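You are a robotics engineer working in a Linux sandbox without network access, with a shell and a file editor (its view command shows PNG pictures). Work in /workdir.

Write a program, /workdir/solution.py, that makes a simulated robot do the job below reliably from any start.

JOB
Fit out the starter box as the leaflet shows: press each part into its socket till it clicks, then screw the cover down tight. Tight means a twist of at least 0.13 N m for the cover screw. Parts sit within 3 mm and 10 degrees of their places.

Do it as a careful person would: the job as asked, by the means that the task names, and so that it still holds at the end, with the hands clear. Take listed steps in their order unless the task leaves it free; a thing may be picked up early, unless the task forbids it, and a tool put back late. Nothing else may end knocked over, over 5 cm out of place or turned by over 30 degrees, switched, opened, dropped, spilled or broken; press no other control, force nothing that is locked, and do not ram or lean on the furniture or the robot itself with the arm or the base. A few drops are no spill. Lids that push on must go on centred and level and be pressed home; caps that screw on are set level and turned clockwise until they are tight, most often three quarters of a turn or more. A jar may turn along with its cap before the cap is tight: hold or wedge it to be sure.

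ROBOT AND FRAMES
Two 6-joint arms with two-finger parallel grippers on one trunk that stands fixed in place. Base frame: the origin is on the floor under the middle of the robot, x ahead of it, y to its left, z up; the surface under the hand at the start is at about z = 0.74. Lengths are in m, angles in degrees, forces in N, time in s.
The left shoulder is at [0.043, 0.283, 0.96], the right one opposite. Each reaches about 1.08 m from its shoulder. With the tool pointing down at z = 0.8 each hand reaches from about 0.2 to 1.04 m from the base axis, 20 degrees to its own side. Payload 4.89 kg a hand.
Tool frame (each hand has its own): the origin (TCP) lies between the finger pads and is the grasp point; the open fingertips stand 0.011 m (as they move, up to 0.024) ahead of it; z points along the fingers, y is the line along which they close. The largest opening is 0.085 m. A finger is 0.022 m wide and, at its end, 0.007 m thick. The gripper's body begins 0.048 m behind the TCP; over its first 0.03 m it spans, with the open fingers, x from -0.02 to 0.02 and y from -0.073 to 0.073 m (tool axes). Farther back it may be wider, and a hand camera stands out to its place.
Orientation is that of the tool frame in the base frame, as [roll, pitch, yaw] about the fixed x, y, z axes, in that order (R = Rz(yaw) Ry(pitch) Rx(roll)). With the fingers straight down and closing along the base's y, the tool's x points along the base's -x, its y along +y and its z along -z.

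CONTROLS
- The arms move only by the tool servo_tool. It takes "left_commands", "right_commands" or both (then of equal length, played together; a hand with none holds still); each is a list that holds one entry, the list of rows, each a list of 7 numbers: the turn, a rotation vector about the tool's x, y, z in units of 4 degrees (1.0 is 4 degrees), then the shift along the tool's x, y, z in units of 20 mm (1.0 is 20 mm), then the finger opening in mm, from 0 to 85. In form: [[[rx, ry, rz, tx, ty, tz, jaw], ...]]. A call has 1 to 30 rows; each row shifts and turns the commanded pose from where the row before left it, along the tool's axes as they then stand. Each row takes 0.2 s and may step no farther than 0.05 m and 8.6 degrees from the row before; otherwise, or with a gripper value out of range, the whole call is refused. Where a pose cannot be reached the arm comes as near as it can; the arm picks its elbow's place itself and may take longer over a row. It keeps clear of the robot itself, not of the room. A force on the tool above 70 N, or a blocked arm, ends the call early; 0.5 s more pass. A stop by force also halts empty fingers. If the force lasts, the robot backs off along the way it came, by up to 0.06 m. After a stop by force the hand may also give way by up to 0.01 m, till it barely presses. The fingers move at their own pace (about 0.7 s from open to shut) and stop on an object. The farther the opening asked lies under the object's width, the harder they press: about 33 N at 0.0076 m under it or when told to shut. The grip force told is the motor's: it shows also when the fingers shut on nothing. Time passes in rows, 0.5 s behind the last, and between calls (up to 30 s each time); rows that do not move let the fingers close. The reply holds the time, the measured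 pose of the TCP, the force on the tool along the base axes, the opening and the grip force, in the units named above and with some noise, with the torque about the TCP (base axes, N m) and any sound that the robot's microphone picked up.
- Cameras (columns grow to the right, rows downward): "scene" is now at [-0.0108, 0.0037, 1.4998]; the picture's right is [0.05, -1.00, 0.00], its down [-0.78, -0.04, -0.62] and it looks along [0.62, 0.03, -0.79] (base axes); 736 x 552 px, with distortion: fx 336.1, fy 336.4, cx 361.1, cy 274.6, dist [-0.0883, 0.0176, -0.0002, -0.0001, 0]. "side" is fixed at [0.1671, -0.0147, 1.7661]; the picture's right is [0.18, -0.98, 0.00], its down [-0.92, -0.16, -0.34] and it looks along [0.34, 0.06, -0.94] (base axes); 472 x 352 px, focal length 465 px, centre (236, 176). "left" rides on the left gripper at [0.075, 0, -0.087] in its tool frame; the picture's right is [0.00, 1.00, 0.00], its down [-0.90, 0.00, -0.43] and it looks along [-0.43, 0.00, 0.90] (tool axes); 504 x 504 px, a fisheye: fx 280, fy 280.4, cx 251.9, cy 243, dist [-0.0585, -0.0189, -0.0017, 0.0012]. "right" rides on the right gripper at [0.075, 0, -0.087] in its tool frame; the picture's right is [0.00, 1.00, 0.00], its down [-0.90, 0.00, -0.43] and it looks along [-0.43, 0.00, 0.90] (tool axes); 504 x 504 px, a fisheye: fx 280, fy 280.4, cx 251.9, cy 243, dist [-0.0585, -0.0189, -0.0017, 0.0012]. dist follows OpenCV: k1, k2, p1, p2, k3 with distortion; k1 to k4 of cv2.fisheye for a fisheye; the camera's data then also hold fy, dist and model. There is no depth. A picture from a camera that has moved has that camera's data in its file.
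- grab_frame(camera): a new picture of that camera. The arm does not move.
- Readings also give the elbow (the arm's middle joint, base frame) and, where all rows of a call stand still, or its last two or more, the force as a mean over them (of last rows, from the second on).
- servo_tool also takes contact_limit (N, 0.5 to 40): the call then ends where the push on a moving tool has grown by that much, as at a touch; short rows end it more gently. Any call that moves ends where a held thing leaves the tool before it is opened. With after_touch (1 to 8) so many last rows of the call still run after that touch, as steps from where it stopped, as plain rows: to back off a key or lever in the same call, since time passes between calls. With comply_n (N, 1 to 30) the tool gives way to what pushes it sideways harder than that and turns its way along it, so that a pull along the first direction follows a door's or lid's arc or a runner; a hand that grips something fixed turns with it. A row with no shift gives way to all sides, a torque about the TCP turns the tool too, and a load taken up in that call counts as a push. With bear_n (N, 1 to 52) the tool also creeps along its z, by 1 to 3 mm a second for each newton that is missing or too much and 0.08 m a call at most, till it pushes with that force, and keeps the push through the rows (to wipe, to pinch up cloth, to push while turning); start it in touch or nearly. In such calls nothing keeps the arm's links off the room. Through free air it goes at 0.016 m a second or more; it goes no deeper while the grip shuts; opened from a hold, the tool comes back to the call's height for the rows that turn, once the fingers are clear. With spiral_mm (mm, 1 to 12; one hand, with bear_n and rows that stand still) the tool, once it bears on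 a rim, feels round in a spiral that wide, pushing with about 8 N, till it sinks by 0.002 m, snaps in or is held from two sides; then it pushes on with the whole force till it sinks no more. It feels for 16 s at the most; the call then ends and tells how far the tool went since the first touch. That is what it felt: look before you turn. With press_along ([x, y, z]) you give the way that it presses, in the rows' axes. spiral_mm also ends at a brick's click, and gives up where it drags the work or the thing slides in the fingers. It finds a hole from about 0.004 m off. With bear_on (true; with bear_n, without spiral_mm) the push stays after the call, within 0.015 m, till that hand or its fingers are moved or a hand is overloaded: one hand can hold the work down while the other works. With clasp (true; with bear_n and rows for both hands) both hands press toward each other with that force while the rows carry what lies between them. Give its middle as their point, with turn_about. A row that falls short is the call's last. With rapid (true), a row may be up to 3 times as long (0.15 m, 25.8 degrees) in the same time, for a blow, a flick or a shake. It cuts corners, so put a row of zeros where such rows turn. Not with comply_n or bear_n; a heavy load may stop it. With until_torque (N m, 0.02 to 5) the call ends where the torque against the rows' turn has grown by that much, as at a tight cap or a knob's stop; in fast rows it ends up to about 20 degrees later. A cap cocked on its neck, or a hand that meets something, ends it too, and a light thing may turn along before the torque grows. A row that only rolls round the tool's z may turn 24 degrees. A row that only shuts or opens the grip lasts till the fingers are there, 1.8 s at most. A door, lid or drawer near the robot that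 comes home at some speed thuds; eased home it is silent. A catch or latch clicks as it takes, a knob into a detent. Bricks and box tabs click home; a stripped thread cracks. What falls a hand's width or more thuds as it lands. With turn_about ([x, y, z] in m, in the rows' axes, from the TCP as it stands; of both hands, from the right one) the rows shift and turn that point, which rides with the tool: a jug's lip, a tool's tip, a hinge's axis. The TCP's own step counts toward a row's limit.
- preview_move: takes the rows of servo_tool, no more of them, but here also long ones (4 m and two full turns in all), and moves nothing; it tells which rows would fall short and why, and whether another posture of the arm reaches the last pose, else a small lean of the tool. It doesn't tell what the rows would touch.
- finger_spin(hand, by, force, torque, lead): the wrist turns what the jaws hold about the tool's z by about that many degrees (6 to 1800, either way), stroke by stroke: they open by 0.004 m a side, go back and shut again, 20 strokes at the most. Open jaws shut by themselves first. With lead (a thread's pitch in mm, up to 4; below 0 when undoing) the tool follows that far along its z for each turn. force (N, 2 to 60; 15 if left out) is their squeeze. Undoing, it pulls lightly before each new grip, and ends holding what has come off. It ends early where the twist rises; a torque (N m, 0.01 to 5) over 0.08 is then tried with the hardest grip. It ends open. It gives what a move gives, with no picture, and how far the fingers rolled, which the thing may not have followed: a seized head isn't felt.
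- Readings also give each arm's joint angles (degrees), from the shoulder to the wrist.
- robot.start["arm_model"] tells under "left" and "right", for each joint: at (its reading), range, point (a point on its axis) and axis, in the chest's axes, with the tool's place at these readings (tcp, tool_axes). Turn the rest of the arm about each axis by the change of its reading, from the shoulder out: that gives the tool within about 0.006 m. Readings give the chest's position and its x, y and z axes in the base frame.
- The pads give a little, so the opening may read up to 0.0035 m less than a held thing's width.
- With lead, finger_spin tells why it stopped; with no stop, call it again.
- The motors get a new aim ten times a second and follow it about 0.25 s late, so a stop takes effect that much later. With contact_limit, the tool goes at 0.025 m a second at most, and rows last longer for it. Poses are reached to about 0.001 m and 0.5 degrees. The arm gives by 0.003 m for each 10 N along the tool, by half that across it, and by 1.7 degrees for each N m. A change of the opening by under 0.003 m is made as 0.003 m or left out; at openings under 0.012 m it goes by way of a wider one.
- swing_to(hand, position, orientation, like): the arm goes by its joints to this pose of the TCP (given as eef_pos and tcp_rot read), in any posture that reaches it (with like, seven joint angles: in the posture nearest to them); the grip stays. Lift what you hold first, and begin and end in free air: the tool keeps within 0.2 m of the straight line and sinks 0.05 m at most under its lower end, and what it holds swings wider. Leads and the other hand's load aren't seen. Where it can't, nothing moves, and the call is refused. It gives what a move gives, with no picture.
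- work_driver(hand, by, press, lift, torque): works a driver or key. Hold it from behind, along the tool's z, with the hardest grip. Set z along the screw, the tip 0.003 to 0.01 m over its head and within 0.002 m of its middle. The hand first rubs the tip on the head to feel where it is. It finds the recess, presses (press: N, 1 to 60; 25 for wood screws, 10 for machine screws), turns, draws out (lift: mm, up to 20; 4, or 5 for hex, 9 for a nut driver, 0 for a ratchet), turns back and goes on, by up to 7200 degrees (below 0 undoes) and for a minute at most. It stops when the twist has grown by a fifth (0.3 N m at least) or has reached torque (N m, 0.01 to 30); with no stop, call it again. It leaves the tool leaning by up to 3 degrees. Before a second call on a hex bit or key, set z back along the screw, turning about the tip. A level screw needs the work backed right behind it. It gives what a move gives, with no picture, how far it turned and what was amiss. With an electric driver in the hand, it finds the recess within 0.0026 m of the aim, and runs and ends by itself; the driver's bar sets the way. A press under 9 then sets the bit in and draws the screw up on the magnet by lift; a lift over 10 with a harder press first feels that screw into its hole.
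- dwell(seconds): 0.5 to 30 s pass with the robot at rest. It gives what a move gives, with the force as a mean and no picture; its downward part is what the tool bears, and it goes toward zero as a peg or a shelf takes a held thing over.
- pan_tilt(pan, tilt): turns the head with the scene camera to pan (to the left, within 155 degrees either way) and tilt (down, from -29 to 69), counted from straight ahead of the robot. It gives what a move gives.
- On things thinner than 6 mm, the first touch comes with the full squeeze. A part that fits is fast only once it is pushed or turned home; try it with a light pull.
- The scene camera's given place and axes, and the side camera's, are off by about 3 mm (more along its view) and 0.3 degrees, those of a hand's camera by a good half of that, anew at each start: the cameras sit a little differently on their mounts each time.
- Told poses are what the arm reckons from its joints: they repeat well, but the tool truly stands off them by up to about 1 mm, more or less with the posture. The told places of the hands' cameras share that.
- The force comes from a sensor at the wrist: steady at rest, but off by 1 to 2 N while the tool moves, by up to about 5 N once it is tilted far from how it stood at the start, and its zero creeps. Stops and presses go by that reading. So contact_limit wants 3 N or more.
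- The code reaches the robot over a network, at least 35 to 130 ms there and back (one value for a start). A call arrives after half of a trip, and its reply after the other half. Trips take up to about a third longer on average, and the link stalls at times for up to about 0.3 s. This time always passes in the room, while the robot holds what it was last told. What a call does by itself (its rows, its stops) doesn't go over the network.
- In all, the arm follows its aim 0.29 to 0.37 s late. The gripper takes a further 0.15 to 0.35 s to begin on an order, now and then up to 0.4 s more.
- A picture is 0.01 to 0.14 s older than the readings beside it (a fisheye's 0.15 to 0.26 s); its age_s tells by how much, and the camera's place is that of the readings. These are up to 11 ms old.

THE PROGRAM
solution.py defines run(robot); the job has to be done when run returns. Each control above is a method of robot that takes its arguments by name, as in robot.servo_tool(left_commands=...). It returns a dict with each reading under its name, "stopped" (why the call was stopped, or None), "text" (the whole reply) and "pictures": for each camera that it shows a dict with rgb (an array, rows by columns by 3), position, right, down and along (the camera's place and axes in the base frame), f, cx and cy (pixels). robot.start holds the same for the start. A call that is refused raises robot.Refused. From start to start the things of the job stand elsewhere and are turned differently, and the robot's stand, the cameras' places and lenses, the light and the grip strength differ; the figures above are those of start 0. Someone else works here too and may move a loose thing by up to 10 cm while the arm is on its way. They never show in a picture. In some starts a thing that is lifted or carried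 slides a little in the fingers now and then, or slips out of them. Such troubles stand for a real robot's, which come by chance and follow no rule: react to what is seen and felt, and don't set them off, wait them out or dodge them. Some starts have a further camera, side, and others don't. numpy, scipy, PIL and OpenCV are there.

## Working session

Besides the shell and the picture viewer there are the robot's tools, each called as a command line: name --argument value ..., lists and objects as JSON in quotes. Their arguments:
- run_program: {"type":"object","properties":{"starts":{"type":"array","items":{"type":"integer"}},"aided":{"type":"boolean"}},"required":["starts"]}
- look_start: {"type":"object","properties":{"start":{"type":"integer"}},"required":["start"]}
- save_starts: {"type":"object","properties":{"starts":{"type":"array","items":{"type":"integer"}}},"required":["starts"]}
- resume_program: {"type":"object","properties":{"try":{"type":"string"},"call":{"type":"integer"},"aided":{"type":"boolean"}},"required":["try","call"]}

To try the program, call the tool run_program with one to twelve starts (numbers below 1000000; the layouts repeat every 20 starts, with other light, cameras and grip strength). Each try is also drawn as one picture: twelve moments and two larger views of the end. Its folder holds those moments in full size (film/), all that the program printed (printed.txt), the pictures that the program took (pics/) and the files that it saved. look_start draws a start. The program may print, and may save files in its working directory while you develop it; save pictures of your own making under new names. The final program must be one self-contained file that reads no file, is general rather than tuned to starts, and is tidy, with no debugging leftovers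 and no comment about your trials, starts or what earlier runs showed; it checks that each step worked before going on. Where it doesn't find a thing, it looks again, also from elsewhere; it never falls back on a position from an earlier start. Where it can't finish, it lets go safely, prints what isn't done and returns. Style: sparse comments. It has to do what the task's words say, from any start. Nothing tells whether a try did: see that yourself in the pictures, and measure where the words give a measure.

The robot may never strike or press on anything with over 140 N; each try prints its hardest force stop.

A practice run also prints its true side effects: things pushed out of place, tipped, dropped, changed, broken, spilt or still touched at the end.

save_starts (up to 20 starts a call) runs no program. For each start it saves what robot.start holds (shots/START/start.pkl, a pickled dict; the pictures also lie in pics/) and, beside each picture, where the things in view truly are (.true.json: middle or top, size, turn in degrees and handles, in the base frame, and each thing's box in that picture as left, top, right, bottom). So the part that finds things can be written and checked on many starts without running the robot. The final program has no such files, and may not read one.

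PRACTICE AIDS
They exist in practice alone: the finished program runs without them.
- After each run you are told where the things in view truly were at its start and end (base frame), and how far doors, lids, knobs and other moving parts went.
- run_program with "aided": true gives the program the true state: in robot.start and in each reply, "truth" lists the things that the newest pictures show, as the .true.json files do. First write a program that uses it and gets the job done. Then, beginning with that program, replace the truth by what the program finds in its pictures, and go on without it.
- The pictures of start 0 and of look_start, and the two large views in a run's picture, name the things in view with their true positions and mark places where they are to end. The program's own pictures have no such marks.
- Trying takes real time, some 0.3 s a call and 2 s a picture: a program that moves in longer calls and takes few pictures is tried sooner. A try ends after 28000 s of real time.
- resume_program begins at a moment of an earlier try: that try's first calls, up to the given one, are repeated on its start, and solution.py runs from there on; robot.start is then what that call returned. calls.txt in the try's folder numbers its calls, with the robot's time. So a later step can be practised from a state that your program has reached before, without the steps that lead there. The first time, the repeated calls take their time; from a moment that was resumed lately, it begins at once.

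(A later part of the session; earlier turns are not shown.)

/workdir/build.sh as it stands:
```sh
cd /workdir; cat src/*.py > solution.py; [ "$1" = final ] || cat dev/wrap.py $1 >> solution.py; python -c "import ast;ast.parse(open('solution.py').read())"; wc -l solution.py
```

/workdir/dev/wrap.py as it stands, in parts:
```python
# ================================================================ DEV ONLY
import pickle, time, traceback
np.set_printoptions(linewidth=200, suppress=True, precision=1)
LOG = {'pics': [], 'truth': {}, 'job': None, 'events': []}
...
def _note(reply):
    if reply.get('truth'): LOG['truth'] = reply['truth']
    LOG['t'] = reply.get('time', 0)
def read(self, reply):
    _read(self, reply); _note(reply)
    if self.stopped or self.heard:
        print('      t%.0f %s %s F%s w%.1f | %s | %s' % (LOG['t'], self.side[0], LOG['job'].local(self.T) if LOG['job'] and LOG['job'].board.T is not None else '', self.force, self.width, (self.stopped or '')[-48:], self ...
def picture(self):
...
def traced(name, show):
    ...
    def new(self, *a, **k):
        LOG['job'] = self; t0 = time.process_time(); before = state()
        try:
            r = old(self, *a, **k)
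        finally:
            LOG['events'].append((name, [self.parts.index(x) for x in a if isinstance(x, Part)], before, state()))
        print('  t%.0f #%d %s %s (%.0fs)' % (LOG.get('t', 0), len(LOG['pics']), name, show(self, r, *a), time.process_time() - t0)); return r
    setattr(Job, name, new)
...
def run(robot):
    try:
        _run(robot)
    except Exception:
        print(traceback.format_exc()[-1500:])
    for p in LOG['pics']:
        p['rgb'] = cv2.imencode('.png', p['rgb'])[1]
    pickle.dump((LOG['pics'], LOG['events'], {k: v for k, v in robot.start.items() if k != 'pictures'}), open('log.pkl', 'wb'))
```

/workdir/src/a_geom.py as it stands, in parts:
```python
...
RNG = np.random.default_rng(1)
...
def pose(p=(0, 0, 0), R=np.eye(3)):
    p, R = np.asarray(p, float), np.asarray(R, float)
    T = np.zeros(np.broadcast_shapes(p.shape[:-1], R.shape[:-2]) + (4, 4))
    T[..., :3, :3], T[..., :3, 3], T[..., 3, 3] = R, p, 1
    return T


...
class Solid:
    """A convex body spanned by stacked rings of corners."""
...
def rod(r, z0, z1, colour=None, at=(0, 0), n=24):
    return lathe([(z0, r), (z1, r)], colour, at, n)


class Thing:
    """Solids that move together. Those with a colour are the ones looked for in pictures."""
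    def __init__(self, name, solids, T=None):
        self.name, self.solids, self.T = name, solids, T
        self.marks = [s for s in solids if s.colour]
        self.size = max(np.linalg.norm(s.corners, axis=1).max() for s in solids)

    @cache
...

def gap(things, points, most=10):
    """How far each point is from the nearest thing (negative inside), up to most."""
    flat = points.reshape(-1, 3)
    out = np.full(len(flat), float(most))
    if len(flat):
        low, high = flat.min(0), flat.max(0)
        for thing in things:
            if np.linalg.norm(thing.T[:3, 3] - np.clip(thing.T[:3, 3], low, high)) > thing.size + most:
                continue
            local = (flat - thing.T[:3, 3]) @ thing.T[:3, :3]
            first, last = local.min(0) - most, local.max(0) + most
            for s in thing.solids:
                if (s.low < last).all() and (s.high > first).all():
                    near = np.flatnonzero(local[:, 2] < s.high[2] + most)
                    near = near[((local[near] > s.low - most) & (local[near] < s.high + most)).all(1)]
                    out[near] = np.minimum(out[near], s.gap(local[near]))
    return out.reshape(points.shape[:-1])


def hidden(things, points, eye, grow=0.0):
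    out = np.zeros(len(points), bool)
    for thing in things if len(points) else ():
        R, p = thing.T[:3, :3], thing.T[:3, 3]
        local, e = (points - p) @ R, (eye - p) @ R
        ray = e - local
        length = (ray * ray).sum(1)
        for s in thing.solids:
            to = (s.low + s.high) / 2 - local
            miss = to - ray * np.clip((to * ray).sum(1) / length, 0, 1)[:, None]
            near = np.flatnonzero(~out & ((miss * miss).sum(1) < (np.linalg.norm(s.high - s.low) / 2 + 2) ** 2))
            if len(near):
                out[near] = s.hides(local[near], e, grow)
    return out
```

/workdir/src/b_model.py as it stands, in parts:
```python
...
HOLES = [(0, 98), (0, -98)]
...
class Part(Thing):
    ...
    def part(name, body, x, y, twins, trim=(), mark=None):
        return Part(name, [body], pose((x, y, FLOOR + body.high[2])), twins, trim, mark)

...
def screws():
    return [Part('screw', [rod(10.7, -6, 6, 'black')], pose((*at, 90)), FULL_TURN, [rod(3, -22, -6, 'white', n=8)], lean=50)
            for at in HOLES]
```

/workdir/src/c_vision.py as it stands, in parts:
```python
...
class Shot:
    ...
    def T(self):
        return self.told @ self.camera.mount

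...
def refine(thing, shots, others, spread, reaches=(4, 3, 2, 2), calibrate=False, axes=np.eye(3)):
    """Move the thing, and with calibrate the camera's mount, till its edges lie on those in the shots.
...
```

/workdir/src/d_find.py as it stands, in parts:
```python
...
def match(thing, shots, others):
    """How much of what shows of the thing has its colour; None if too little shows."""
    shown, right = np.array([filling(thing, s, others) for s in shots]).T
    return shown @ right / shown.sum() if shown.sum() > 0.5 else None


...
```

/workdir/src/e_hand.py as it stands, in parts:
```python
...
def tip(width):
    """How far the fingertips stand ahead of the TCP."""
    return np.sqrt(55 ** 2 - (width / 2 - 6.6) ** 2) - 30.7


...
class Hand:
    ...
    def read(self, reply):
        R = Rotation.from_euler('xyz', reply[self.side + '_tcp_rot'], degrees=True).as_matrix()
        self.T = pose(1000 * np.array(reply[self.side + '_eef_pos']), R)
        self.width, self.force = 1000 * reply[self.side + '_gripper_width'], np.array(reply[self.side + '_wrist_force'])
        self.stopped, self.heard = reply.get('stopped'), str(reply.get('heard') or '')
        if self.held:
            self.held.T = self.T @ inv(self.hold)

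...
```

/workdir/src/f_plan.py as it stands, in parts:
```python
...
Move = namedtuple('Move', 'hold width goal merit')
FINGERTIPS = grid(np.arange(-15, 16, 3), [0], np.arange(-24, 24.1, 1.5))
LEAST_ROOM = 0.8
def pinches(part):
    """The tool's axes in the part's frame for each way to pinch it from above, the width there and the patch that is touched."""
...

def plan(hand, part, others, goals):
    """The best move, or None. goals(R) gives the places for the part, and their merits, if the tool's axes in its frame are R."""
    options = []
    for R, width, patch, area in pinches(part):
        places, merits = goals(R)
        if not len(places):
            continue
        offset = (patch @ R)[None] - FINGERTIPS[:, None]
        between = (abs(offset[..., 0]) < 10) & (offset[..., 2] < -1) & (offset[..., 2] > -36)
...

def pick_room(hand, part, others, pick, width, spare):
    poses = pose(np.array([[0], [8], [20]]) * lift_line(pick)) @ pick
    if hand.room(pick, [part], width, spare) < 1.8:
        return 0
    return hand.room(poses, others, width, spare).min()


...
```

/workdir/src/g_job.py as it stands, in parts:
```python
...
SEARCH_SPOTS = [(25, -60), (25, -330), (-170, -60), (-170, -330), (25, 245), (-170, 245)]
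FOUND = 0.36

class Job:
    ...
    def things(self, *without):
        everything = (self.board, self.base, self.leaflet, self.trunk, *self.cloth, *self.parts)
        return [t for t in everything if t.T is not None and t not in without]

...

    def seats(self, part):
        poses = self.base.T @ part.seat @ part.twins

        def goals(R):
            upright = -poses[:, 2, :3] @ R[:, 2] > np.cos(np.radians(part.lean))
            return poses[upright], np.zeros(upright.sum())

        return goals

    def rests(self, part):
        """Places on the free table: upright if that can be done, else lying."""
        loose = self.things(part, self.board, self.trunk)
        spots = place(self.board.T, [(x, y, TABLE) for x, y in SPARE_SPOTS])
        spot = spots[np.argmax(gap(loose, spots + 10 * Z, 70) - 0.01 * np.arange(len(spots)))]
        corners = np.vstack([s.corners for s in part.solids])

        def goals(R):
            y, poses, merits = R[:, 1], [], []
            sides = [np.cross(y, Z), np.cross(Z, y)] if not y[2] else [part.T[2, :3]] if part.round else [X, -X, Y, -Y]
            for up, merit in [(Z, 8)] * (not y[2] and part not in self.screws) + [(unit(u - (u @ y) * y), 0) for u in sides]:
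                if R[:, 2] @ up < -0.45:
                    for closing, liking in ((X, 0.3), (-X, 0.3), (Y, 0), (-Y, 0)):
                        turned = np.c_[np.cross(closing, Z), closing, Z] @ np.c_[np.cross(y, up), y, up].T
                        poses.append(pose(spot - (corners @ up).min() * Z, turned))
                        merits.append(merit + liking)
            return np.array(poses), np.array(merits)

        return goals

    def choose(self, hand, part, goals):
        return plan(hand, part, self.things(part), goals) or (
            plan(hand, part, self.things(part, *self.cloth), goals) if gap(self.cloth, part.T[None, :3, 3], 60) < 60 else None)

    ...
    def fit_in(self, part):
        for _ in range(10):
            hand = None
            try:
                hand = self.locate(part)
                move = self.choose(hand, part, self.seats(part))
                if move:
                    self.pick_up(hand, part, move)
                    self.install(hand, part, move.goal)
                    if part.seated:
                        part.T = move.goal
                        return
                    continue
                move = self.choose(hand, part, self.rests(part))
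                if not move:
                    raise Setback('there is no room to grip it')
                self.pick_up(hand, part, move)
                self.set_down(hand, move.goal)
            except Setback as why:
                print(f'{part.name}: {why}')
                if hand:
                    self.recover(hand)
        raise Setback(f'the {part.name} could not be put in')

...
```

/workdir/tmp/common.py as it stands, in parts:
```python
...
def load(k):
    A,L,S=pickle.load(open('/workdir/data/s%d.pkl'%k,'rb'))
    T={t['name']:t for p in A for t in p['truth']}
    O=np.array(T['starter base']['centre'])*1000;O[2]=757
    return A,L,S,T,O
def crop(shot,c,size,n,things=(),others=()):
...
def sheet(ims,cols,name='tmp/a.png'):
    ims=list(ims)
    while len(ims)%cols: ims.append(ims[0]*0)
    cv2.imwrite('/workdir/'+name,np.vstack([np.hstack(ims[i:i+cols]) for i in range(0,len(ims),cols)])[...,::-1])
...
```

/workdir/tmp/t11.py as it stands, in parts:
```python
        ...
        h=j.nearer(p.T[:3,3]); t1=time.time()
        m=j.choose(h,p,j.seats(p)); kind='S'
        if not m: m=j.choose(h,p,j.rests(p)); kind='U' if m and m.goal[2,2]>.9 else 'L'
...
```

```bash
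cd /workdir && python - <<'E'
s=open('src/a_geom.py').read()
a=s.index('def gap(things'); b=s.index('def hidden(')
s=s[:a]+'''def inside(columns, low, high):
    x, y, z = columns
    return np.flatnonzero((z < high[2]) & (z > low[2]) & (x > low[0]) & (x < high[0]) & (y > low[1]) & (y < high[1]))


def gap(things, points, most=10):
    """How far each point is from the nearest thing (negative inside), up to most."""
    flat = np.ascontiguousarray(points.reshape(-1, 3).T)
    out = np.full(flat.shape[1], float(most))
    low, high = flat.min(1, initial=1e9) - most, flat.max(1, initial=-1e9) + most
    for thing in things:
        R, p = thing.T[:3, :3], thing.T[:3, 3]
        if (p + thing.size > low).all() and (p - thing.size < high).all():
            local = R.T @ flat - (R.T @ p)[:, None]
            near = inside(local, thing.low - most, thing.high + most)
            local = local[:, near]
            for s in thing.solids if len(near) else ():
                k = inside(local, s.low - most, s.high + most)
                if len(k):
                    out[near[k]] = np.minimum(out[near[k]], (s.normals @ local[:, k] - s.offsets[:, None]).max(0))
    return out.reshape(points.shape[:-1])


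'''+s[b:]
s=s.replace("        self.size = max(np.linalg.norm(s.corners, axis=1).max() for s in solids)\n","        self.corners = np.vstack([s.corners for s in solids])\n        self.low, self.high, self.size = self.corners.min(0), self.corners.max(0), np.linalg.norm(self.corners, axis=1).max()\n")
open('src/a_geom.py','w').write(s)
s=open('src/f_plan.py').read()
a=s.index('def plan('); b=s.index('def pick_room(')
s=s[:a]+'''def rough_moves(hand, part, others, goals):
    """Moves that pass a rough check, each with its merit but for the room, and the most room that it may have."""
    for R, width, patch, area in pinches(part):
        places, merits = goals(R)
        if not len(places):
            continue
        offset = (patch @ R)[None] - FINGERTIPS[:, None]
        size = np.sqrt(((abs(offset[..., 0]) < 10) & (offset[..., 2] < -1) & (offset[..., 2] > -36)) @ area)
        holds = pose((FINGERTIPS - tip(width) * Z) @ R.T, R)
        picks = part.T @ holds
        ease = hand.ease(picks)
        keep = np.flatnonzero((size > 6) & (ease > 0))
        keep = keep[hand.room(picks[keep], [part], width, 2.5, True) > 1.8]
        room = hand.room(picks[keep], others, width, 2.5, True)
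        keep, room = keep[room > LEAST_ROOM], room[room > LEAST_ROOM]
        easy = np.minimum(ease[keep], hand.ease(places[:, None] @ holds[keep]))
        k, j = np.nonzero(easy > 0)
        i = keep[j]
        puts = places[k] @ holds[i]
        merit = (merits[k] + RNG.normal(0, 0.1, len(places))[k] + easy[k, j] + 0.25 * np.minimum(size[i], 18)
                 - 0.04 * abs(FINGERTIPS[i, 0]) - 1.5 * (picks[i, 2, 2] + puts[:, 2, 2]) - 3 * abs(picks[i, 2, 1]))
        room = np.minimum(room[j], hand.room(puts, others, width, 2, True, 4))
        for n in np.flatnonzero(room > LEAST_ROOM):
            yield Move(holds[i[n]], width, places[k[n]], merit[n]), room[n]


def plan(hand, part, others, goals):
    """The best move, or None. goals(R) gives places for the part, and their merits, if the tool's axes in its frame are R."""
    best = None
    for move, bound in sorted(rough_moves(hand, part, others, goals), key=lambda o: -o[0].merit - o[1])[:3000]:
        least = max(LEAST_ROOM, best.merit - move.merit + 0.05 if best else 0)
        if bound <= least:
            break
        room = pick_room(hand, part, others, part.T @ move.hold, move.width, 2.5)
        if room > least:
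            room = min(room, hand.room(move.goal @ move.hold, others, move.width, 2, most=4))
        if room > least:
            best = move._replace(merit=move.merit + room)
    return best


'''+s[b:]
open('src/f_plan.py','w').write(s)
s=open('src/g_job.py').read()
s=s.replace("    def seats(self, part):","    def seats(self, part, lean):").replace("np.radians(part.lean)","np.radians(lean)")
s=s.replace("        corners = np.vstack([s.corners for s in part.solids])\n\n","\n").replace("(corners @ up)","(part.corners @ up)")
s=s.replace("                move = self.choose(hand, part, self.seats(part))\n","                move = self.choose(hand, part, self.seats(part, part.lean))\n                if not move and part in self.screws:\n                    move = self.choose(hand, part, self.seats(part, 50))\n")
open('src/g_job.py','w').write(s)
s=open('src/b_model.py').read()
s=s.replace(", [rod(3, -22, -6, 'white', n=8)], lean=50)\n            for at in HOLES]",", [rod(3, -22, -6, 'white', n=8)]) for at in HOLES]")
open('src/b_model.py','w').write(s)
E
sed -i 's/j.seats(p)/j.seats(p,p.lean)/' tmp/t11.py; OMP_NUM_THREADS=1 python tmp/t11.py 2 & OMP_NUM_THREADS=1 python tmp/t11.py 3; wait; bash build.sh
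```

```text
 3 cloth [(array([  76., -503.]), 123, -20)] | fus S 0>15 r3.0 | fus S 0>15 r1.5 | gre S 0>0 r3.9 | yel L 0>0 r4.0 | red U 30>60 r1.4 | bre U 30>60 r3.9 | air S 0>0 r2.4 | cap L 1>1 r6.0 | rel L 0>0 r4.1 | sur(l) L 0>0 r5.2 | cov(l) S 0>0 r6.0 | scr(l) S 0>0 r5.7 | scr S 0>0 r5.7 4s
 2 cloth [(array([  74., -501.]), 125, -20)] | fus S 0>15 r3.0 | fus S 0>15 r1.5 | gre U 30>60 r3.8 | yel U 30>60 r4.0 | red U 45>45 r4.7 | bre U 30>60 r3.6 | air S 0>0 r2.4 | cap L 2>2 r6.0 | rel L 8>8 r5.1 | sur U 30>60 r4.6 | cov(l) S 0>0 r6.0 | scr(l) S 0>0 r5.5 | scr S 0>0 r4.8 5s
1378 solution.py
```

run_program --starts '[2]' --aided true

```text
start 2: the program ran to its end; ended at 1550 s after 689 calls; force stops 0; side effects: none; picture: runs/012_start2/film.png
truly, at the start (base frame, m): starter cover middle [0.62, 0.24, 0.798], turned 0.0 degrees; start capacitor middle [0.606, -0.378, 0.757], turned 180.0 degrees; air switch middle [0.695, -0.211, 0.771], turned -127.0 degrees; start relay middle [0.727, -0.394, 0.751], turned 135.0 degrees; surge module middle [0.68, -0.309, 0.766], turned 121.0 degrees; overload breaker middle [0.778, -0.239, 0.748], turned 84.0 degrees; red jumper middle [0.455, -0.353, 0.747], turned 156.0 degrees; yellow jumper middle [0.543, -0.323, 0.764], turned -123.0 degrees; green jumper middle [0.587, -0.223, 0.764], turned -44.0 degrees; cartridge fuse middle [0.62, -0.267, 0.768], turned 0.0 degrees; cartridge fuse middle [0.62, -0.321, 0.768], turned 0.0 degrees; cover screw middle [0.548, 0.142, 0.772], turned -90.0 degrees; cover screw middle [0.548, -0.16, 0.772], turned -90.0 degrees; starter base middle [0.595, -0.005, 0.793], turned -90.0 degrees; starter kit board middle [0.62, -0.005, 0.755], turned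 -90.0 degrees; shop towel middle [0.696, -0.532, 0.756], its own corners [[0.722, -0.554, 0.741], [0.756, -0.465, 0.772], [0.716, -0.425, 0.741], [0.598, -0.639, 0.741]], 27% lying open
truly, at the end (base frame, m): starter cover middle [0.62, 0.24, 0.798], turned 0.0 degrees; start capacitor middle [0.42, -0.125, 0.757], turned -90.0 degrees; air switch middle [0.618, 0.005, 0.783], turned -89.0 degrees; start relay middle [0.727, -0.394, 0.751], turned 135.0 degrees; surge module middle [0.68, -0.309, 0.766], turned 125.0 degrees; overload breaker middle [0.562, -0.082, 0.788], turned -89.0 degrees; red jumper middle [0.561, 0.005, 0.781], turned -90.0 degrees; yellow jumper middle [0.561, -0.023, 0.781], turned 90.0 degrees; green jumper middle [0.561, -0.051, 0.781], turned 91.0 degrees; cartridge fuse middle [0.551, 0.053, 0.78], turned 90.0 degrees; cartridge fuse middle [0.58, 0.053, 0.78], turned -90.0 degrees; cover screw middle [0.548, 0.142, 0.772], turned -90.0 degrees; cover screw middle [0.548, -0.16, 0.772], turned -90.0 degrees; starter base middle [0.595, -0.005, 0.793], turned -90.0 degrees; starter kit board middle [0.62, -0.005, 0.755], turned -90.0 degrees; crumpled work shirt middle [0.679, 0.482, 0.786], its own corners (two of the hem, then the upper outer ends) [[0.636, 0.384, 0.742], [0.654, 0.415, 0.741], [0.718, 0.385, 0.771], [0.704, 0.386, 0.744]], the middle of its top edge [0.7, 0.54, 0.819], 13% lying open
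.6 -0. ] err[-0.  -0.2 -0.1] tilt 90/90 (1s)
  t0 #134 choose None (0s)
  t0 #134 choose w52 merit 12.7 tilt 7>7 up[ 0.8 -0.6  0. ] hold[0. 0. 0.] room 6.0 6.0 (1s)
  t1285 #135 pick_up w52.0 (0s)
      t1300 r [-175.  -122.1   20.8] F[ 1.6 -0.3  1.3] w52.0 |  on the row's line, as far along as the tool got | 
  t0 #139 identify capacitor n4 True q0.39 ev1.02 [-175.3 -119.8    0.3] up[-0. -1. -0.] err[-0.  -0.3  0.3] tilt 90/90 (1s)
  t0 #139 choose None (0s)
  t0 #139 choose w52 merit 12.8 tilt 0>0 up[-0. -1.  0.] hold[0. 0. 0.] room 6.0 6.0 (1s)
  t1341 #140 pick_up w52.0 (0s)
      t1345 r [-174.9 -119.    20.3] F[ 1.3 -0.1  0. ] w52.0 |  on the row's line, as far along as the tool got | 
  t0 #144 identify capacitor n4 True q0.41 ev1.00 [-175.1 -118.3    0.2] up[-0.8  0.5 -0. ] err[0.2 0.1 0.2] tilt 90/90 (1s)
  t0 #144 choose None (0s)
  t0 #144 choose w52 merit 12.8 tilt 13>13 up[-0.8  0.5  0. ] hold[0. 0. 0.] room 6.0 6.0 (1s)
  t1394 #145 pick_up w52.0 (0s)
      t1398 r [-175.1 -115.2   20.3] F[ 1.  -0.6  0.6] w52.0 |  on the row's line, as far along as the tool got | 
  t0 #149 identify capacitor n4 True q0.41 ev0.99 [-175.3 -121.     0.6] up[ 1.  -0.1 -0. ] err[ 0.1 -0.6  0.6] tilt 90/90 (1s)
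  t0 #149 choose None (0s)
  t0 #149 choose w52 merit 12.8 tilt 6>6 up[ 1.  -0.1  0. ] hold[0. 0. 0.] room 6.0 6.0 (1s)
  t1446 #150 pick_up w52.0 (0s)
      t1460 r [-175.3 -118.5   20.9] F[ 1.6 -0.4  1.2] w52.0 |  on the row's line, as far along as the tool got | 
  t0 #154 identify capacitor n4 False q0.35 ev0.00 none (1s)
  t0 #157 identify capacitor n3 True q0.54 ev0.00 [-175.6 -120.6   -0.6] up[ 0.9 -0.3 -0. ] err[-0.3 -0.1 -0.6] tilt 90/90 (1s)
  t0 #161 identify capacitor n4 True q0.36 ev1.17 [-175.7 -120.5    0.1] up[ 0. -1. -0.] err[-0.3 -0.   0. ] tilt 90/90 (1s)
  t0 #161 choose None (0s)
  t0 #161 choose w52 merit 12.8 tilt 0>0 up[ 0. -1.  0.] hold[0. 0. 0.] room 6.0 6.0 (1s)
  t1533 #162 pick_up w52.0 (0s)
      t1548 r [-175.  -119.4   21.7] F[ 0.8 -0.7  0.8] w52.0 |  on the row's line, as far along as the tool got | 
Traceback (most recent call last):
  File "solution.py", line 1373, in run
    _run(robot)
    ~~~~^^^^^^^
  File "solution.py", line 1315, in run
    Job(robot).work()
    ~~~~~~~~~~~~~~~^^
  File "solution.py", line 1310, in work
    self.fit_in(part)
    ~~~~~~~~~~~^^^^^^
  File "solution.py", line 1305, in fit_in
    raise Setback(f'the {part.name} could not be put in')
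<run_path>.Setback: the capacitor could not be put in
```

```bash
cd /workdir && cut -c1-190 runs/012_start2/printed.txt | grep -v "choose None" | sed 's/^  t0 //' | head -135
```

```text
#4 find_base [595.3  -4.5 756.1] mount [0.1 0.1 0.9] [array([595.,  -5., 793.])] (5s)
#8 identify cover n4 True q0.00 ev0.00 [ 25.1 245.1  70.5] up[ 0. -0.  1.] err[ 0.3  0.6 -2.4] tilt 0/0 (3s)
#12 find_base [594.9  -5.  757. ] mount [-0.6  2.4  0.4] [array([595.,  -5., 793.])] (5s)
#20 survey lost [] cloth [array([  82.5, -527.2,  -17. ])] (28s)
#24 identify fuse n4 False q0.35 ev0.00 none (1s)
#28 identify fuse n4 True q0.02 ev0.00 [  24.3 -262.1   10.3] up[-0.  1.  0.] err[ 0.1 -0.  -0.8] tilt 90/0 (5s)
#32 identify fuse n4 True q0.36 ev0.00 [  24.1 -262.4   11.1] up[ 0.1  1.  -0. ] err[-0.1 -0.3  0.1] tilt 90/0 (1s)
#32 choose w14 merit 7.9 tilt 0>3 up[ 0.  1. -0.] hold[-0.3 -4.5  0. ] room 2.1 1.3 (0s)
  t232 #33 pick_up w13.5 (0s)
#34 follow_base [0.1 0.1 0. ] | [-43.5 103.3 104. ] up[-0.  1.  0.] err[ 0.1 -0.8 -0.1] tilt 90/6 (0s)
      t248 r [-45.3  59.4  43.3] F[ 0.9 -0.2  1.9] w13.5 |  on the row's line, as far along as the tool got | 
  t248 #34 bring_in off [0.3 0.3 0.4] (0s)
      t260 r [-44.4  58.5  53.6] F[1.2 0.4 1.8] w0.0 |  on the row's line, as far along as the tool got | 
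      t262 r [-44.   58.8  52.9] F[-5.1 -4.8 29.5] w0.0 |  | snap
  t265 #34 install SEATED (0s)
#38 identify fuse n4 True q0.38 ev0.00 [  23.9 -316.3   11. ] up[-0.  1.  0.] err[-0.2 -0.2 -0.1] tilt 90/0 (1s)
#38 choose w14 merit 7.6 tilt 0>14 up[-0.3  1.   0. ] hold[ 0.1 -4.5  0. ] room 1.9 1.5 (0s)
  t306 #39 pick_up w13.5 (0s)
#40 follow_base [-0.2  0.4  0. ] | [-15.5  13.6 104.1] up[-0.3  1.  -0. ] err[0.4 0.6 0.1] tilt 90/15 (0s)
      t321 r [-10.3  58.8  47. ] F[ 1.7 -0.3 -0.8] w13.5 |  on the row's line, as far along as the tool got | 
  t321 #40 bring_in off [0.5 0.3 5.5] (0s)
      t327 r [-10.1  57.3  41.6] F[1.2 1.3 1.6] w13.5 | ides; the commanded pose is now the measured one | 
      t349 r [-14.6  58.6  53.4] F[ 1.3 -0.5  1.7] w0.0 |  on the row's line, as far along as the tool got | 
      t351 r [-14.1  58.7  52.9] F[-3.5 -3.2 27.6] w0.0 |  | snap
  t353 #40 install SEATED (0s)
#44 identify green jumper n4 True q0.63 ev1.33 [  -8.3 -218.4    7.1] up[-0. -1. -0.] err[ 0.3 -0.4  0.1] tilt 90/90 (1s)
#44 choose w20 merit 17.6 tilt 30>60 up[0. 0. 1.] hold[ 0.  -2.6  1.5] room 4.2 4.0 (0s)
  t392 #45 pick_up w20.0 (0s)
      t406 r [-175.   -95.8    9.2] F[ 2.3 -2.1 -0.2] w20.0 |  on the row's line, as far along as the tool got | 
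#49 identify green jumper n4 True q0.61 ev1.43 [-175.4 -119.9   -4.8] up[-0.  0.  1.] err[-0.1 -0.5  0.2] tilt 0/0 (1s)
#49 choose w14 merit 11.4 tilt 0>0 up[0. 0. 1.] hold[0.  0.  1.5] room 6.0 4.5 (0s)
  t451 #50 pick_up w14.0 (0s)
#51 follow_base [-0.5 -0.3  0. ] | [ 10.2 -45.5 102.3] up[ 0. -0.  1.] err[-0.8 -0.4  0.3] tilt 0/1 (0s)
      t464 r [-33.8 -46.5  52.1] F[ 0.7 -0.5  0.5] w14.0 |  on the row's line, as far along as the tool got | 
  t464 #51 bring_in off [ 0.3 -0.2  1.8] (0s)
      t471 r [-35.4 -44.8  50.6] F[ 0.9 -0.9  1.3] w14.0 | ides; the commanded pose is now the measured one | snap
  t474 #51 install SEATED (0s)
#55 identify yellow jumper n4 True q0.75 ev1.33 [ -53.4 -318.2    7.3] up[ 0.  1. -0.] err[-0.4 -0.3  0.2] tilt 90/90 (1s)
#55 choose w20 merit 17.5 tilt 30>60 up[0. 0. 1.] hold[0.  2.6 1.5] room 4.4 4.0 (0s)
  t524 #56 pick_up w20.0 (0s)
      t535 r [-174.7 -143.5    8.7] F[ 3.  -0.9  0.2] w20.0 |  on the row's line, as far along as the tool got | 
#60 identify yellow jumper n4 True q0.70 ev0.96 [-174.8 -119.9   -4.7] up[-0. -0.  1.] err[-0.5 -0.5  0.3] tilt 0/0 (1s)
#60 choose w20 merit 11.1 tilt 0>0 up[0. 0. 1.] hold[0. 0. 0.] room 6.0 3.9 (0s)
  t576 #61 pick_up w20.0 (0s)
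#62 follow_base [-0.4  0.2  0. ] | [-34.2 -63.1 103.1] up[0. 0. 1.] err[-0.  -0.1  0.1] tilt 0/1 (0s)
      t596 r [-34.5 -18.   55.6] F[0.4 0.2 0.8] w20.0 |  on the row's line, as far along as the tool got | 
  t596 #62 bring_in off [-0.1 -0.4  7. ] (0s)
      t605 r [-33.4 -15.8  48.7] F[ 0.  -1.2  2. ] w20.0 | ides; the commanded pose is now the measured one | snap
  t608 #62 install SEATED (0s)
#66 identify red jumper n4 True q0.72 ev1.30 [-141.2 -347.3   -9.8] up[-0.  1.  0.] err[-0.1  0.2  0.2] tilt 90/90 (1s)
#66 choose w20 merit 17.4 tilt 45>45 up[0. 0. 1.] hold[0.  5.3 1.1] room 4.7 5.3 (0s)
  t650 #67 pick_up w20.0 (0s)
      t660 r [-174.8  -97.3   13.5] F[ 1.6 -0.9  0.6] w20.0 |  on the row's line, as far along as the tool got | 
#71 identify red jumper n4 True q0.64 ev1.38 [-175.4 -119.5   -4.6] up[0. 0. 1.] err[-0.1 -0.   0.3] tilt 0/0 (1s)
#71 choose w20 merit 11.1 tilt 0>0 up[0. 0. 1.] hold[0. 0. 0.] room 6.0 3.9 (0s)
  t708 #72 pick_up w20.0 (0s)
#73 follow_base [0.5 0.7 0. ] | [-33.9  54.2 103. ] up[-0.  0.  1.] err[-0.2  1.1 -0.1] tilt 0/1 (0s)
      t728 r [-33.2   9.9  56. ] F[ 1.1 -0.3  0. ] w20.0 |  on the row's line, as far along as the tool got | 
  t728 #73 bring_in off [ 0.3 -0.2  7.5] (0s)
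      t736 r [-34.4   9.   48.8] F[1.6 1.4 1.5] w20.0 | ides; the commanded pose is now the measured one | snap
  t739 #73 install SEATED (0s)
#77 identify breaker n4 True q0.47 ev0.82 [ 182.1 -239.1   -8.9] up[ 0. -1.  0.] err[ 0.2 -0.5  0.1] tilt 90/90 (1s)
#77 choose w30 merit 17.7 tilt 30>60 up[0. 0. 1.] hold[ 0.  -1.3  0.8] room 3.4 6.0 (0s)
  t771 #78 pick_up w29.9 (0s)
      t783 r [-174.9 -142.3    9.6] F[ 2.6 -0.5  0.2] w29.9 |  on the row's line, as far along as the tool got | 
#82 identify breaker n4 True q0.54 ev1.11 [-175.3 -120.1   -1.8] up[ 0. -0.  1.] err[ 0.  -0.7  0.1] tilt 0/0 (1s)
#82 choose w16 merit 10.9 tilt 0>0 up[0. 0. 1.] hold[0.  0.  7.5] room 6.0 4.5 (0s)
  t827 #83 pick_up w16.1 (0s)
#84 follow_base [-0.3  0.1  0. ] | [ 12.8 -77.8 105.6] up[0. 0. 1.] err[-0.1 -0.8 -0.5] tilt 0/1 (0s)
      t836 r [-33.3 -77.4  66.5] F[ 1.4 -0.7  0.8] w16.1 |  on the row's line, as far along as the tool got | 
  t836 #84 bring_in off [-0.3 -0.4  8. ] (0s)
      t842 r [-33.1 -77.3  58.6] F[-0.1 -0.1  2.6] w16.1 | ides; the commanded pose is now the measured one | snap
  t844 #84 install SEATED (0s)
#88 identify air switch n4 True q0.59 ev1.03 [ 104.2 -210.3   14. ] up[0. 0. 1.] err[ 0.1 -0.2 -0. ] tilt 0/0 (2s)
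#88 choose w40 merit 8.2 tilt 0>0 up[0. 0. 1.] hold[ 0.   0.  -1.5] room 6.0 2.4 (0s)
  t885 #89 pick_up w39.3 (0s)
#90 follow_base [-0.1 -0.4  0. ] | [ -8.4  33.  107.1] up[-0. -0.  1.] err[ 0.4  0.  -0.9] tilt 0/0 (0s)
      t895 r [30.2 10.  56.6] F[ 1.   0.3 -0.2] w39.3 |  on the row's line, as far along as the tool got | 
  t895 #90 bring_in off [0.  0.4 8.9] (0s)
      t899 r [30.1  9.9 47.3] F[0.5 0.6 2.8] w39.3 | ides; the commanded pose is now the measured one | snap
  t902 #90 install SEATED (0s)
#94 identify capacitor n4 False q0.34 ev0.00 none (1s)
#98 identify capacitor n4 True q0.02 ev0.60 [ -33.5 -382.9   -1. ] up[ 0. -1.  0.] err[-0.3  0.  -1. ] tilt 90/90 (7s)
#102 identify capacitor n4 True q0.36 ev0.63 [ -33.3 -382.9    0.3] up[-0. -1. -0.] err[-0.1  0.   0.2] tilt 90/90 (1s)
#102 choose w52 merit 12.8 tilt 1>1 up[-0. -1.  0.] hold[0. 0. 0.] room 6.0 6.0 (1s)
  t982 #103 pick_up w52.0 (0s)
      t990 r [-175.1 -119.1   21.9] F[ 0.6 -0.5  0.2] w52.0 |  on the row's line, as far along as the tool got | 
#107 identify capacitor n4 True q0.39 ev1.04 [-175.3 -122.4    0.5] up[-1.   0.3  0. ] err[0.  0.  0.5] tilt 90/90 (1s)
#107 choose w52 merit 12.8 tilt 0>0 up[-1.   0.3  0. ] hold[0. 0. 0.] room 6.0 6.0 (1s)
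  t1038 #108 pick_up w52.0 (0s)
      t1052 r [-174.8 -120.    20.8] F[0.8 0.2 0.8] w52.0 |  on the row's line, as far along as the tool got | 
#112 identify capacitor n4 True q0.39 ev0.95 [-175.1 -121.1    0.3] up[-0.9  0.5 -0. ] err[ 0.2 -0.7  0.2] tilt 90/90 (1s)
#112 choose w52 merit 12.7 tilt 0>0 up[-0.9  0.5  0. ] hold[0. 0. 0.] room 6.0 6.0 (1s)
  t1100 #113 pick_up w52.0 (0s)
      t1104 r [-175.2 -119.2   20.6] F[ 1.  -0.4  1.1] w52.0 |  on the row's line, as far along as the tool got | 
#117 identify capacitor n4 True q0.42 ev1.05 [-175.4 -117.1    0.4] up[ 0.  1. -0.] err[-0.1 -0.6  0.4] tilt 90/90 (1s)
#117 choose w52 merit 12.9 tilt 1>1 up[0. 1. 0.] hold[0. 0. 0.] room 6.0 6.0 (1s)
  t1145 #118 pick_up w52.0 (0s)
      t1160 r [-174.6 -119.8   19.6] F[0.8 0.4 0.5] w52.0 |  on the row's line, as far along as the tool got | 
#122 identify capacitor n4 True q0.38 ev1.15 [-175.  -110.5    0.3] up[ 0.1  1.  -0. ] err[-0.7 -0.1  0.3] tilt 90/90 (1s)
#122 choose w52 merit 12.8 tilt 2>2 up[0.1 1.  0. ] hold[0. 0. 0.] room 6.0 6.0 (1s)
  t1200 #123 pick_up w52.0 (0s)
      t1205 r [-175.1 -121.9   20.6] F[1.3 1.4 0.3] w52.0 |  on the row's line, as far along as the tool got | 
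#127 identify capacitor n4 False q0.35 ev0.00 none (1s)
#130 identify capacitor n3 True q0.53 ev0.00 [-175.5 -120.6   -0.2] up[-0.1  1.  -0. ] err[-0.2 -0.2 -0.2] tilt 90/90 (1s)
#134 identify capacitor n4 True q0.38 ev1.19 [-175.4 -120.6   -0. ] up[ 0.8 -0.6 -0. ] err[-0.  -0.2 -0.1] tilt 90/90 (1s)
#134 choose w52 merit 12.7 tilt 7>7 up[ 0.8 -0.6  0. ] hold[0. 0. 0.] room 6.0 6.0 (1s)
  t1285 #135 pick_up w52.0 (0s)
      t1300 r [-175.  -122.1   20.8] F[ 1.6 -0.3  1.3] w52.0 |  on the row's line, as far along as the tool got | 
#139 identify capacitor n4 True q0.39 ev1.02 [-175.3 -119.8    0.3] up[-0. -1. -0.] err[-0.  -0.3  0.3] tilt 90/90 (1s)
#139 choose w52 merit 12.8 tilt 0>0 up[-0. -1.  0.] hold[0. 0. 0.] room 6.0 6.0 (1s)
  t1341 #140 pick_up w52.0 (0s)
      t1345 r [-174.9 -119.    20.3] F[ 1.3 -0.1  0. ] w52.0 |  on the row's line, as far along as the tool got | 
#144 identify capacitor n4 True q0.41 ev1.00 [-175.1 -118.3    0.2] up[-0.8  0.5 -0. ] err[0.2 0.1 0.2] tilt 90/90 (1s)
#144 choose w52 merit 12.8 tilt 13>13 up[-0.8  0.5  0. ] hold[0. 0. 0.] room 6.0 6.0 (1s)
  t1394 #145 pick_up w52.0 (0s)
      t1398 r [-175.1 -115.2   20.3] F[ 1.  -0.6  0.6] w52.0 |  on the row's line, as far along as the tool got | 
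#149 identify capacitor n4 True q0.41 ev0.99 [-175.3 -121.     0.6] up[ 1.  -0.1 -0. ] err[ 0.1 -0.6  0.6] tilt 90/90 (1s)
#149 choose w52 merit 12.8 tilt 6>6 up[ 1.  -0.1  0. ] hold[0. 0. 0.] room 6.0 6.0 (1s)
  t1446 #150 pick_up w52.0 (0s)
      t1460 r [-175.3 -118.5   20.9] F[ 1.6 -0.4  1.2] w52.0 |  on the row's line, as far along as the tool got | 
#154 identify capacitor n4 False q0.35 ev0.00 none (1s)
#157 identify capacitor n3 True q0.54 ev0.00 [-175.6 -120.6   -0.6] up[ 0.9 -0.3 -0. ] err[-0.3 -0.1 -0.6] tilt 90/90 (1s)
#161 identify capacitor n4 True q0.36 ev1.17 [-175.7 -120.5    0.1] up[ 0. -1. -0.] err[-0.3 -0.   0. ] tilt 90/90 (1s)
#161 choose w52 merit 12.8 tilt 0>0 up[ 0. -1.  0.] hold[0. 0. 0.] room 6.0 6.0 (1s)
  t1533 #162 pick_up w52.0 (0s)
      t1548 r [-175.  -119.4   21.7] F[ 0.8 -0.7  0.8] w52.0 |  on the row's line, as far along as the tool got | 
Traceback (most recent call last):
  File "solution.py", line 1373, in run
    _run(robot)
    ~~~~^^^^^^^
  File "solution.py", line 1315, in run
    Job(robot).work()
    ~~~~~~~~~~~~~~~^^
  File "solution.py", line 1310, in work
```

```bash
cd /workdir && sed -i 's/width, 2.5, True) > 1.8\]/width, 2.5, True) > 1]/; s/if hand.room(pick, \[part\], width, spare) < 1.8:/if hand.room(pick, [part], width, spare) < 1:/' src/f_plan.py && cat > tmp/rep.py <<'E'
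import os; os.environ['MODS']='abcdefg'
exec(open('/workdir/tmp/common.py').read())
class Rep:
    def __init__(s,run):
        s.pics,s.events,s.start=pickle.load(open('/workdir/runs/%s/log.pkl'%run,'rb'))
    def job(s,st):
        class Rb: start=s.start
        j=Job(Rb)
        for i,t in enumerate([j.board,j.base,j.leaflet]+j.parts): t.T=st['T'][i]
        for p,x in zip(j.parts,st['seated']): p.seated=x; p.last=p.T
        j.cloth=[Thing('cloth',[Solid(r,None)],T) for r,T in st['cloth']]
        for h,(m,g),T in zip(j.hands,st['cams'],st['hands']): h.camera.mount,h.camera.gain,h.T=m,g,T
        s.j=j; return j
    def pic(s,i):
        p=dict(s.pics[i]); p['rgb']=cv2.imdecode(p['rgb'],1); return p
    def shot(s,i,mask=True):
        p=s.pic(i); return Shot(p,getattr(s.j,p['side']).camera,(p['jaw']==85) if mask else None)
    def at(s,name,n):
        return [e for e in s.events if e[0]==name and e[3]['n']==n][0]
tl=lambda T:np.degrees(np.arccos(np.clip(-T[2,2],-1,1)))
E
cat > tmp/v.py <<'E'
exec(open('tmp/rep.py').read())
r=Rep('012_start2')
for n in (102,107,112):
    e=r.at('choose',n); j=r.job(e[2]); p=j.parts[e[1][0]]; h=j.right
    m=j.choose(h,p,j.rests(p)); print(m.width,m.merit,tl(p.T@m.hold),tl(m.goal@m.hold),m.goal[2,:3])
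ims=[]
for e in r.events:
    if e[0]=='identify' and e[3]['T'][3+e[1][0]] is not None:
        j=r.job(e[3]); p=j.parts[e[1][0]]; n=e[3]['n']; shots=[r.shot(i) for i in range(n-4,n)]; o=j.things(p); p.body.T=p.T
        sh=refine(p.body,shots,o,[.1]*6)
        print(n,p.name,'share %.2f match %.2f'%(sh,match(p.body,shots,o) or -1))
        if n in (32,102,107): ims+=[np.vstack([crop(s,p.T[:3,3],80,320,[p.body],o)]) for s in shots]
sheet(ims,4)
E
python tmp/v.py
```

```text
52 12.990810049423663 1.079076038406136 1.0790760414481488 [-0.02 -1.    0.  ]
52 12.89042928247759 0.18900111760743174 0.18900113496860774 [-0.97  0.26  0.  ]
52 12.877310239675346 7.266193774915591 7.266193775364814 [-0.86  0.5   0.  ]
8 cover share 0.48 match 0.83
28 fuse share 0.56 match 0.81
32 fuse share 0.50 match 0.66
38 fuse share 0.49 match 0.66
44 green jumper share 0.75 match 0.89
49 green jumper share 0.64 match 0.89
55 yellow jumper share 0.77 match 0.94
60 yellow jumper share 0.71 match 0.96
66 red jumper share 0.74 match 0.95
71 red jumper share 0.67 match 0.91
77 breaker share 0.58 match 0.65
82 breaker share 0.63 match 0.73
88 air switch share 0.63 match 0.85
98 capacitor share 0.51 match 0.76
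102 capacitor share 0.41 match 0.67
107 capacitor share 0.48 match 0.64
112 capacitor share 0.46 match 0.62
117 capacitor share 0.49 match 0.61
122 capacitor share 0.46 match 0.62
130 capacitor share 0.57 match 0.63
134 capacitor share 0.48 match 0.62
139 capacitor share 0.46 match 0.61
144 capacitor share 0.45 match 0.64
149 capacitor share 0.46 match 0.62
157 capacitor share 0.58 match 0.66
161 capacitor share 0.46 match 0.60
```

View /workdir/tmp/a.png

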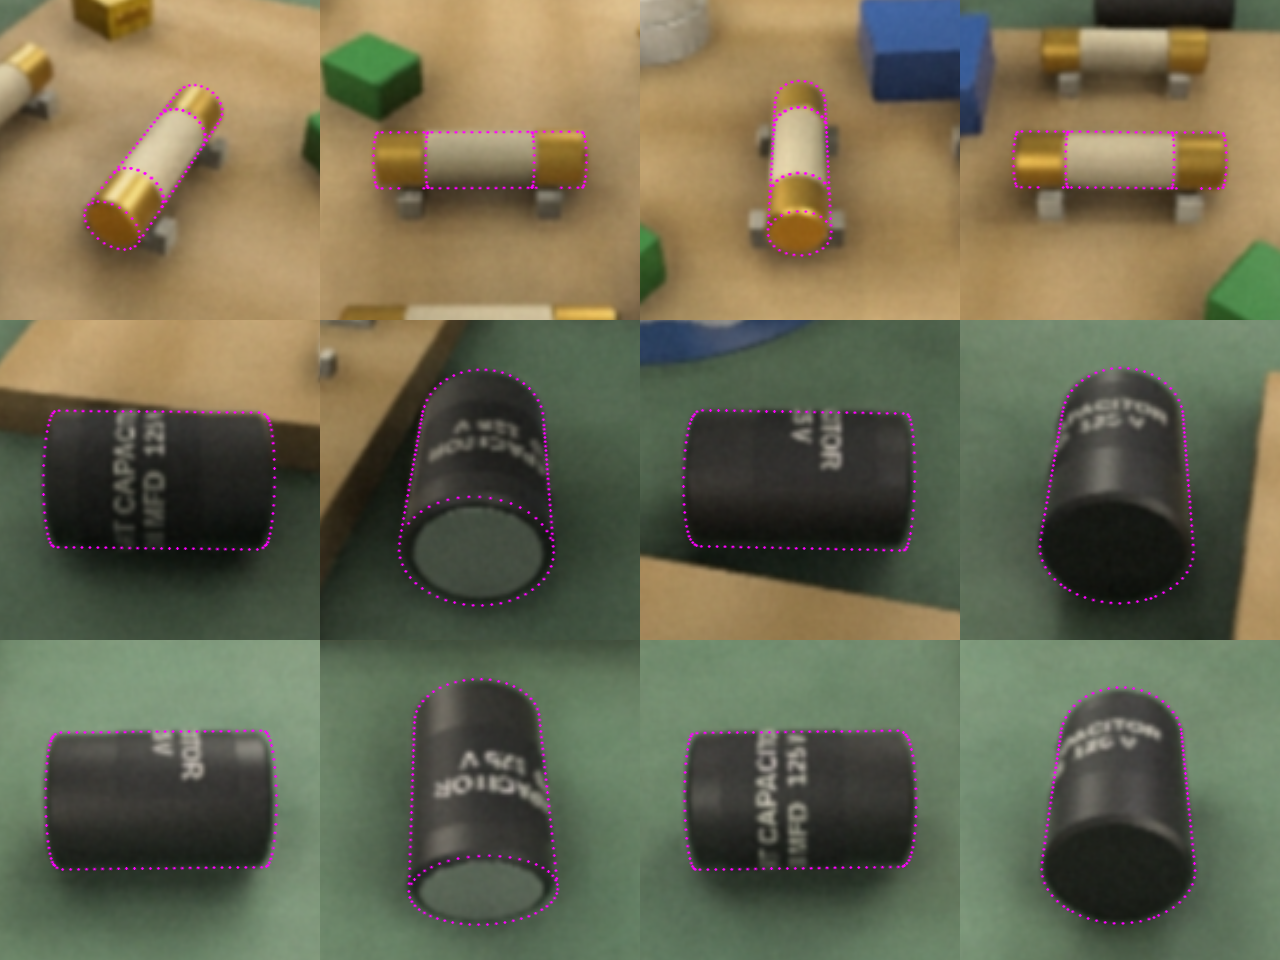

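```bash
cd /workdir && cat > tmp/v.py <<'E'
exec(open('tmp/rep.py').read())
r=Rep('012_start2')
e=r.at('choose',107); j=r.job(e[2]); p=j.parts[e[1][0]]; h=j.right
g=j.rests(p)
for R,w,patch,area in pinches(p):
    if abs(R[:,1]@p.T[2,:3])<.1 and w<50: print(R[:,1],R[:,2],w,len(patch),area.sum(),g(R)[1])
E
python tmp/v.py | head
```

```text
[-0.26 -0.97  0.  ] [ 0.48 -0.13 -0.87] 34 136 302.9599938888879 [0.3 0.3 0.  0. ]
[-0.26 -0.97  0.  ] [ 0.59 -0.16 -0.79] 34 136 302.9599938888879 [0.3 0.3 0.  0. ]
[-0.26 -0.97  0.  ] [ 0.68 -0.18 -0.71] 34 136 302.9599938888879 [0.3 0.3 0.  0. ]
[-0.26 -0.97 -0.  ] [ 0.77 -0.2  -0.61] 34 136 302.9599938888879 [0.3 0.3 0.  0. ]
[-0.26 -0.97 -0.  ] [ 0.84 -0.22 -0.5 ] 34 136 302.9599938888879 [0.3 0.3 0.  0. ]
[-0.26 -0.97 -0.  ] [ 0.89 -0.24 -0.38] 34 136 302.9599938888879 [0.3 0.3 0.  0. ]
[-0.26 -0.97 -0.  ] [ 0.93 -0.25 -0.26] 34 136 302.9599938888879 [0.3 0.3 0.  0. ]
[-0.26 -0.97  0.  ] [ 0.96 -0.25 -0.13] 34 136 302.9599938888879 [0.3 0.3 0.  0. ]
[-0.26 -0.97 -0.  ] [ 0.97 -0.26 -0.  ] 34 136 302.9599938888879 [0.3 0.3 0.  0. ]
[-0.26 -0.97 -0.  ] [ 0.96 -0.25  0.13] 34 136 302.9599938888879 [0.3 0.3 0.  0. ]
```

```bash
cd /workdir && python - <<'E'
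s=open('src/g_job.py').read()
s=s.replace("""            sides = [np.cross(y, Z), np.cross(Z, y)] if not y[2] else [part.T[2, :3]] if part.round else [X, -X, Y, -Y]
            for up, merit in [(Z, 8)] * (not y[2] and part not in self.screws)""","""            crosswise = abs(y[2]) < 0.5
            sides = [np.cross(y, Z), np.cross(Z, y)] if crosswise else [part.T[2, :3]] if part.round else [X, -X, Y, -Y]
            for up, merit in [(Z, 8)] * int(crosswise and part not in self.screws)""")
s=s.replace("FOUND = 0.36","FOUND = 0.26")
open('src/g_job.py','w').write(s)
s=open('dev/wrap.py').read()
s=s.replace("LOG['t'] = reply.get('time', 0)","LOG['t'] = reply.get('time') or LOG.get('t', 0)").replace("(self.stopped or '')[-48:]","(self.stopped or '').replace('the force on the tool changed by as much as was asked', 'TOUCH').replace('stopped at row', '')[:60]")
s=s.replace("""    except Exception:
        print(traceback.format_exc()[-1500:])
""","""    except Exception:
        print(traceback.format_exc()[-1500:])
""")
s=s.replace("import pickle, time, traceback\n","import pickle, time, traceback, builtins\n_out = open('log.txt', 'w')\ndef print(*a): builtins.print(*a, file=_out, flush=True)\n")
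s=s.replace("        print('  t%.0f #%d %s %s (%.0fs)'","        if r is not None or name != 'choose': print('  t%.0f #%d %s %s (%.0fs)'")
s+="    builtins.print('seated', ''.join('x' if p.seated else '-' for p in LOG['job'].parts))\n"
open('dev/wrap.py','w').write(s)
E
bash build.sh
```

```text
1382 solution.py
```

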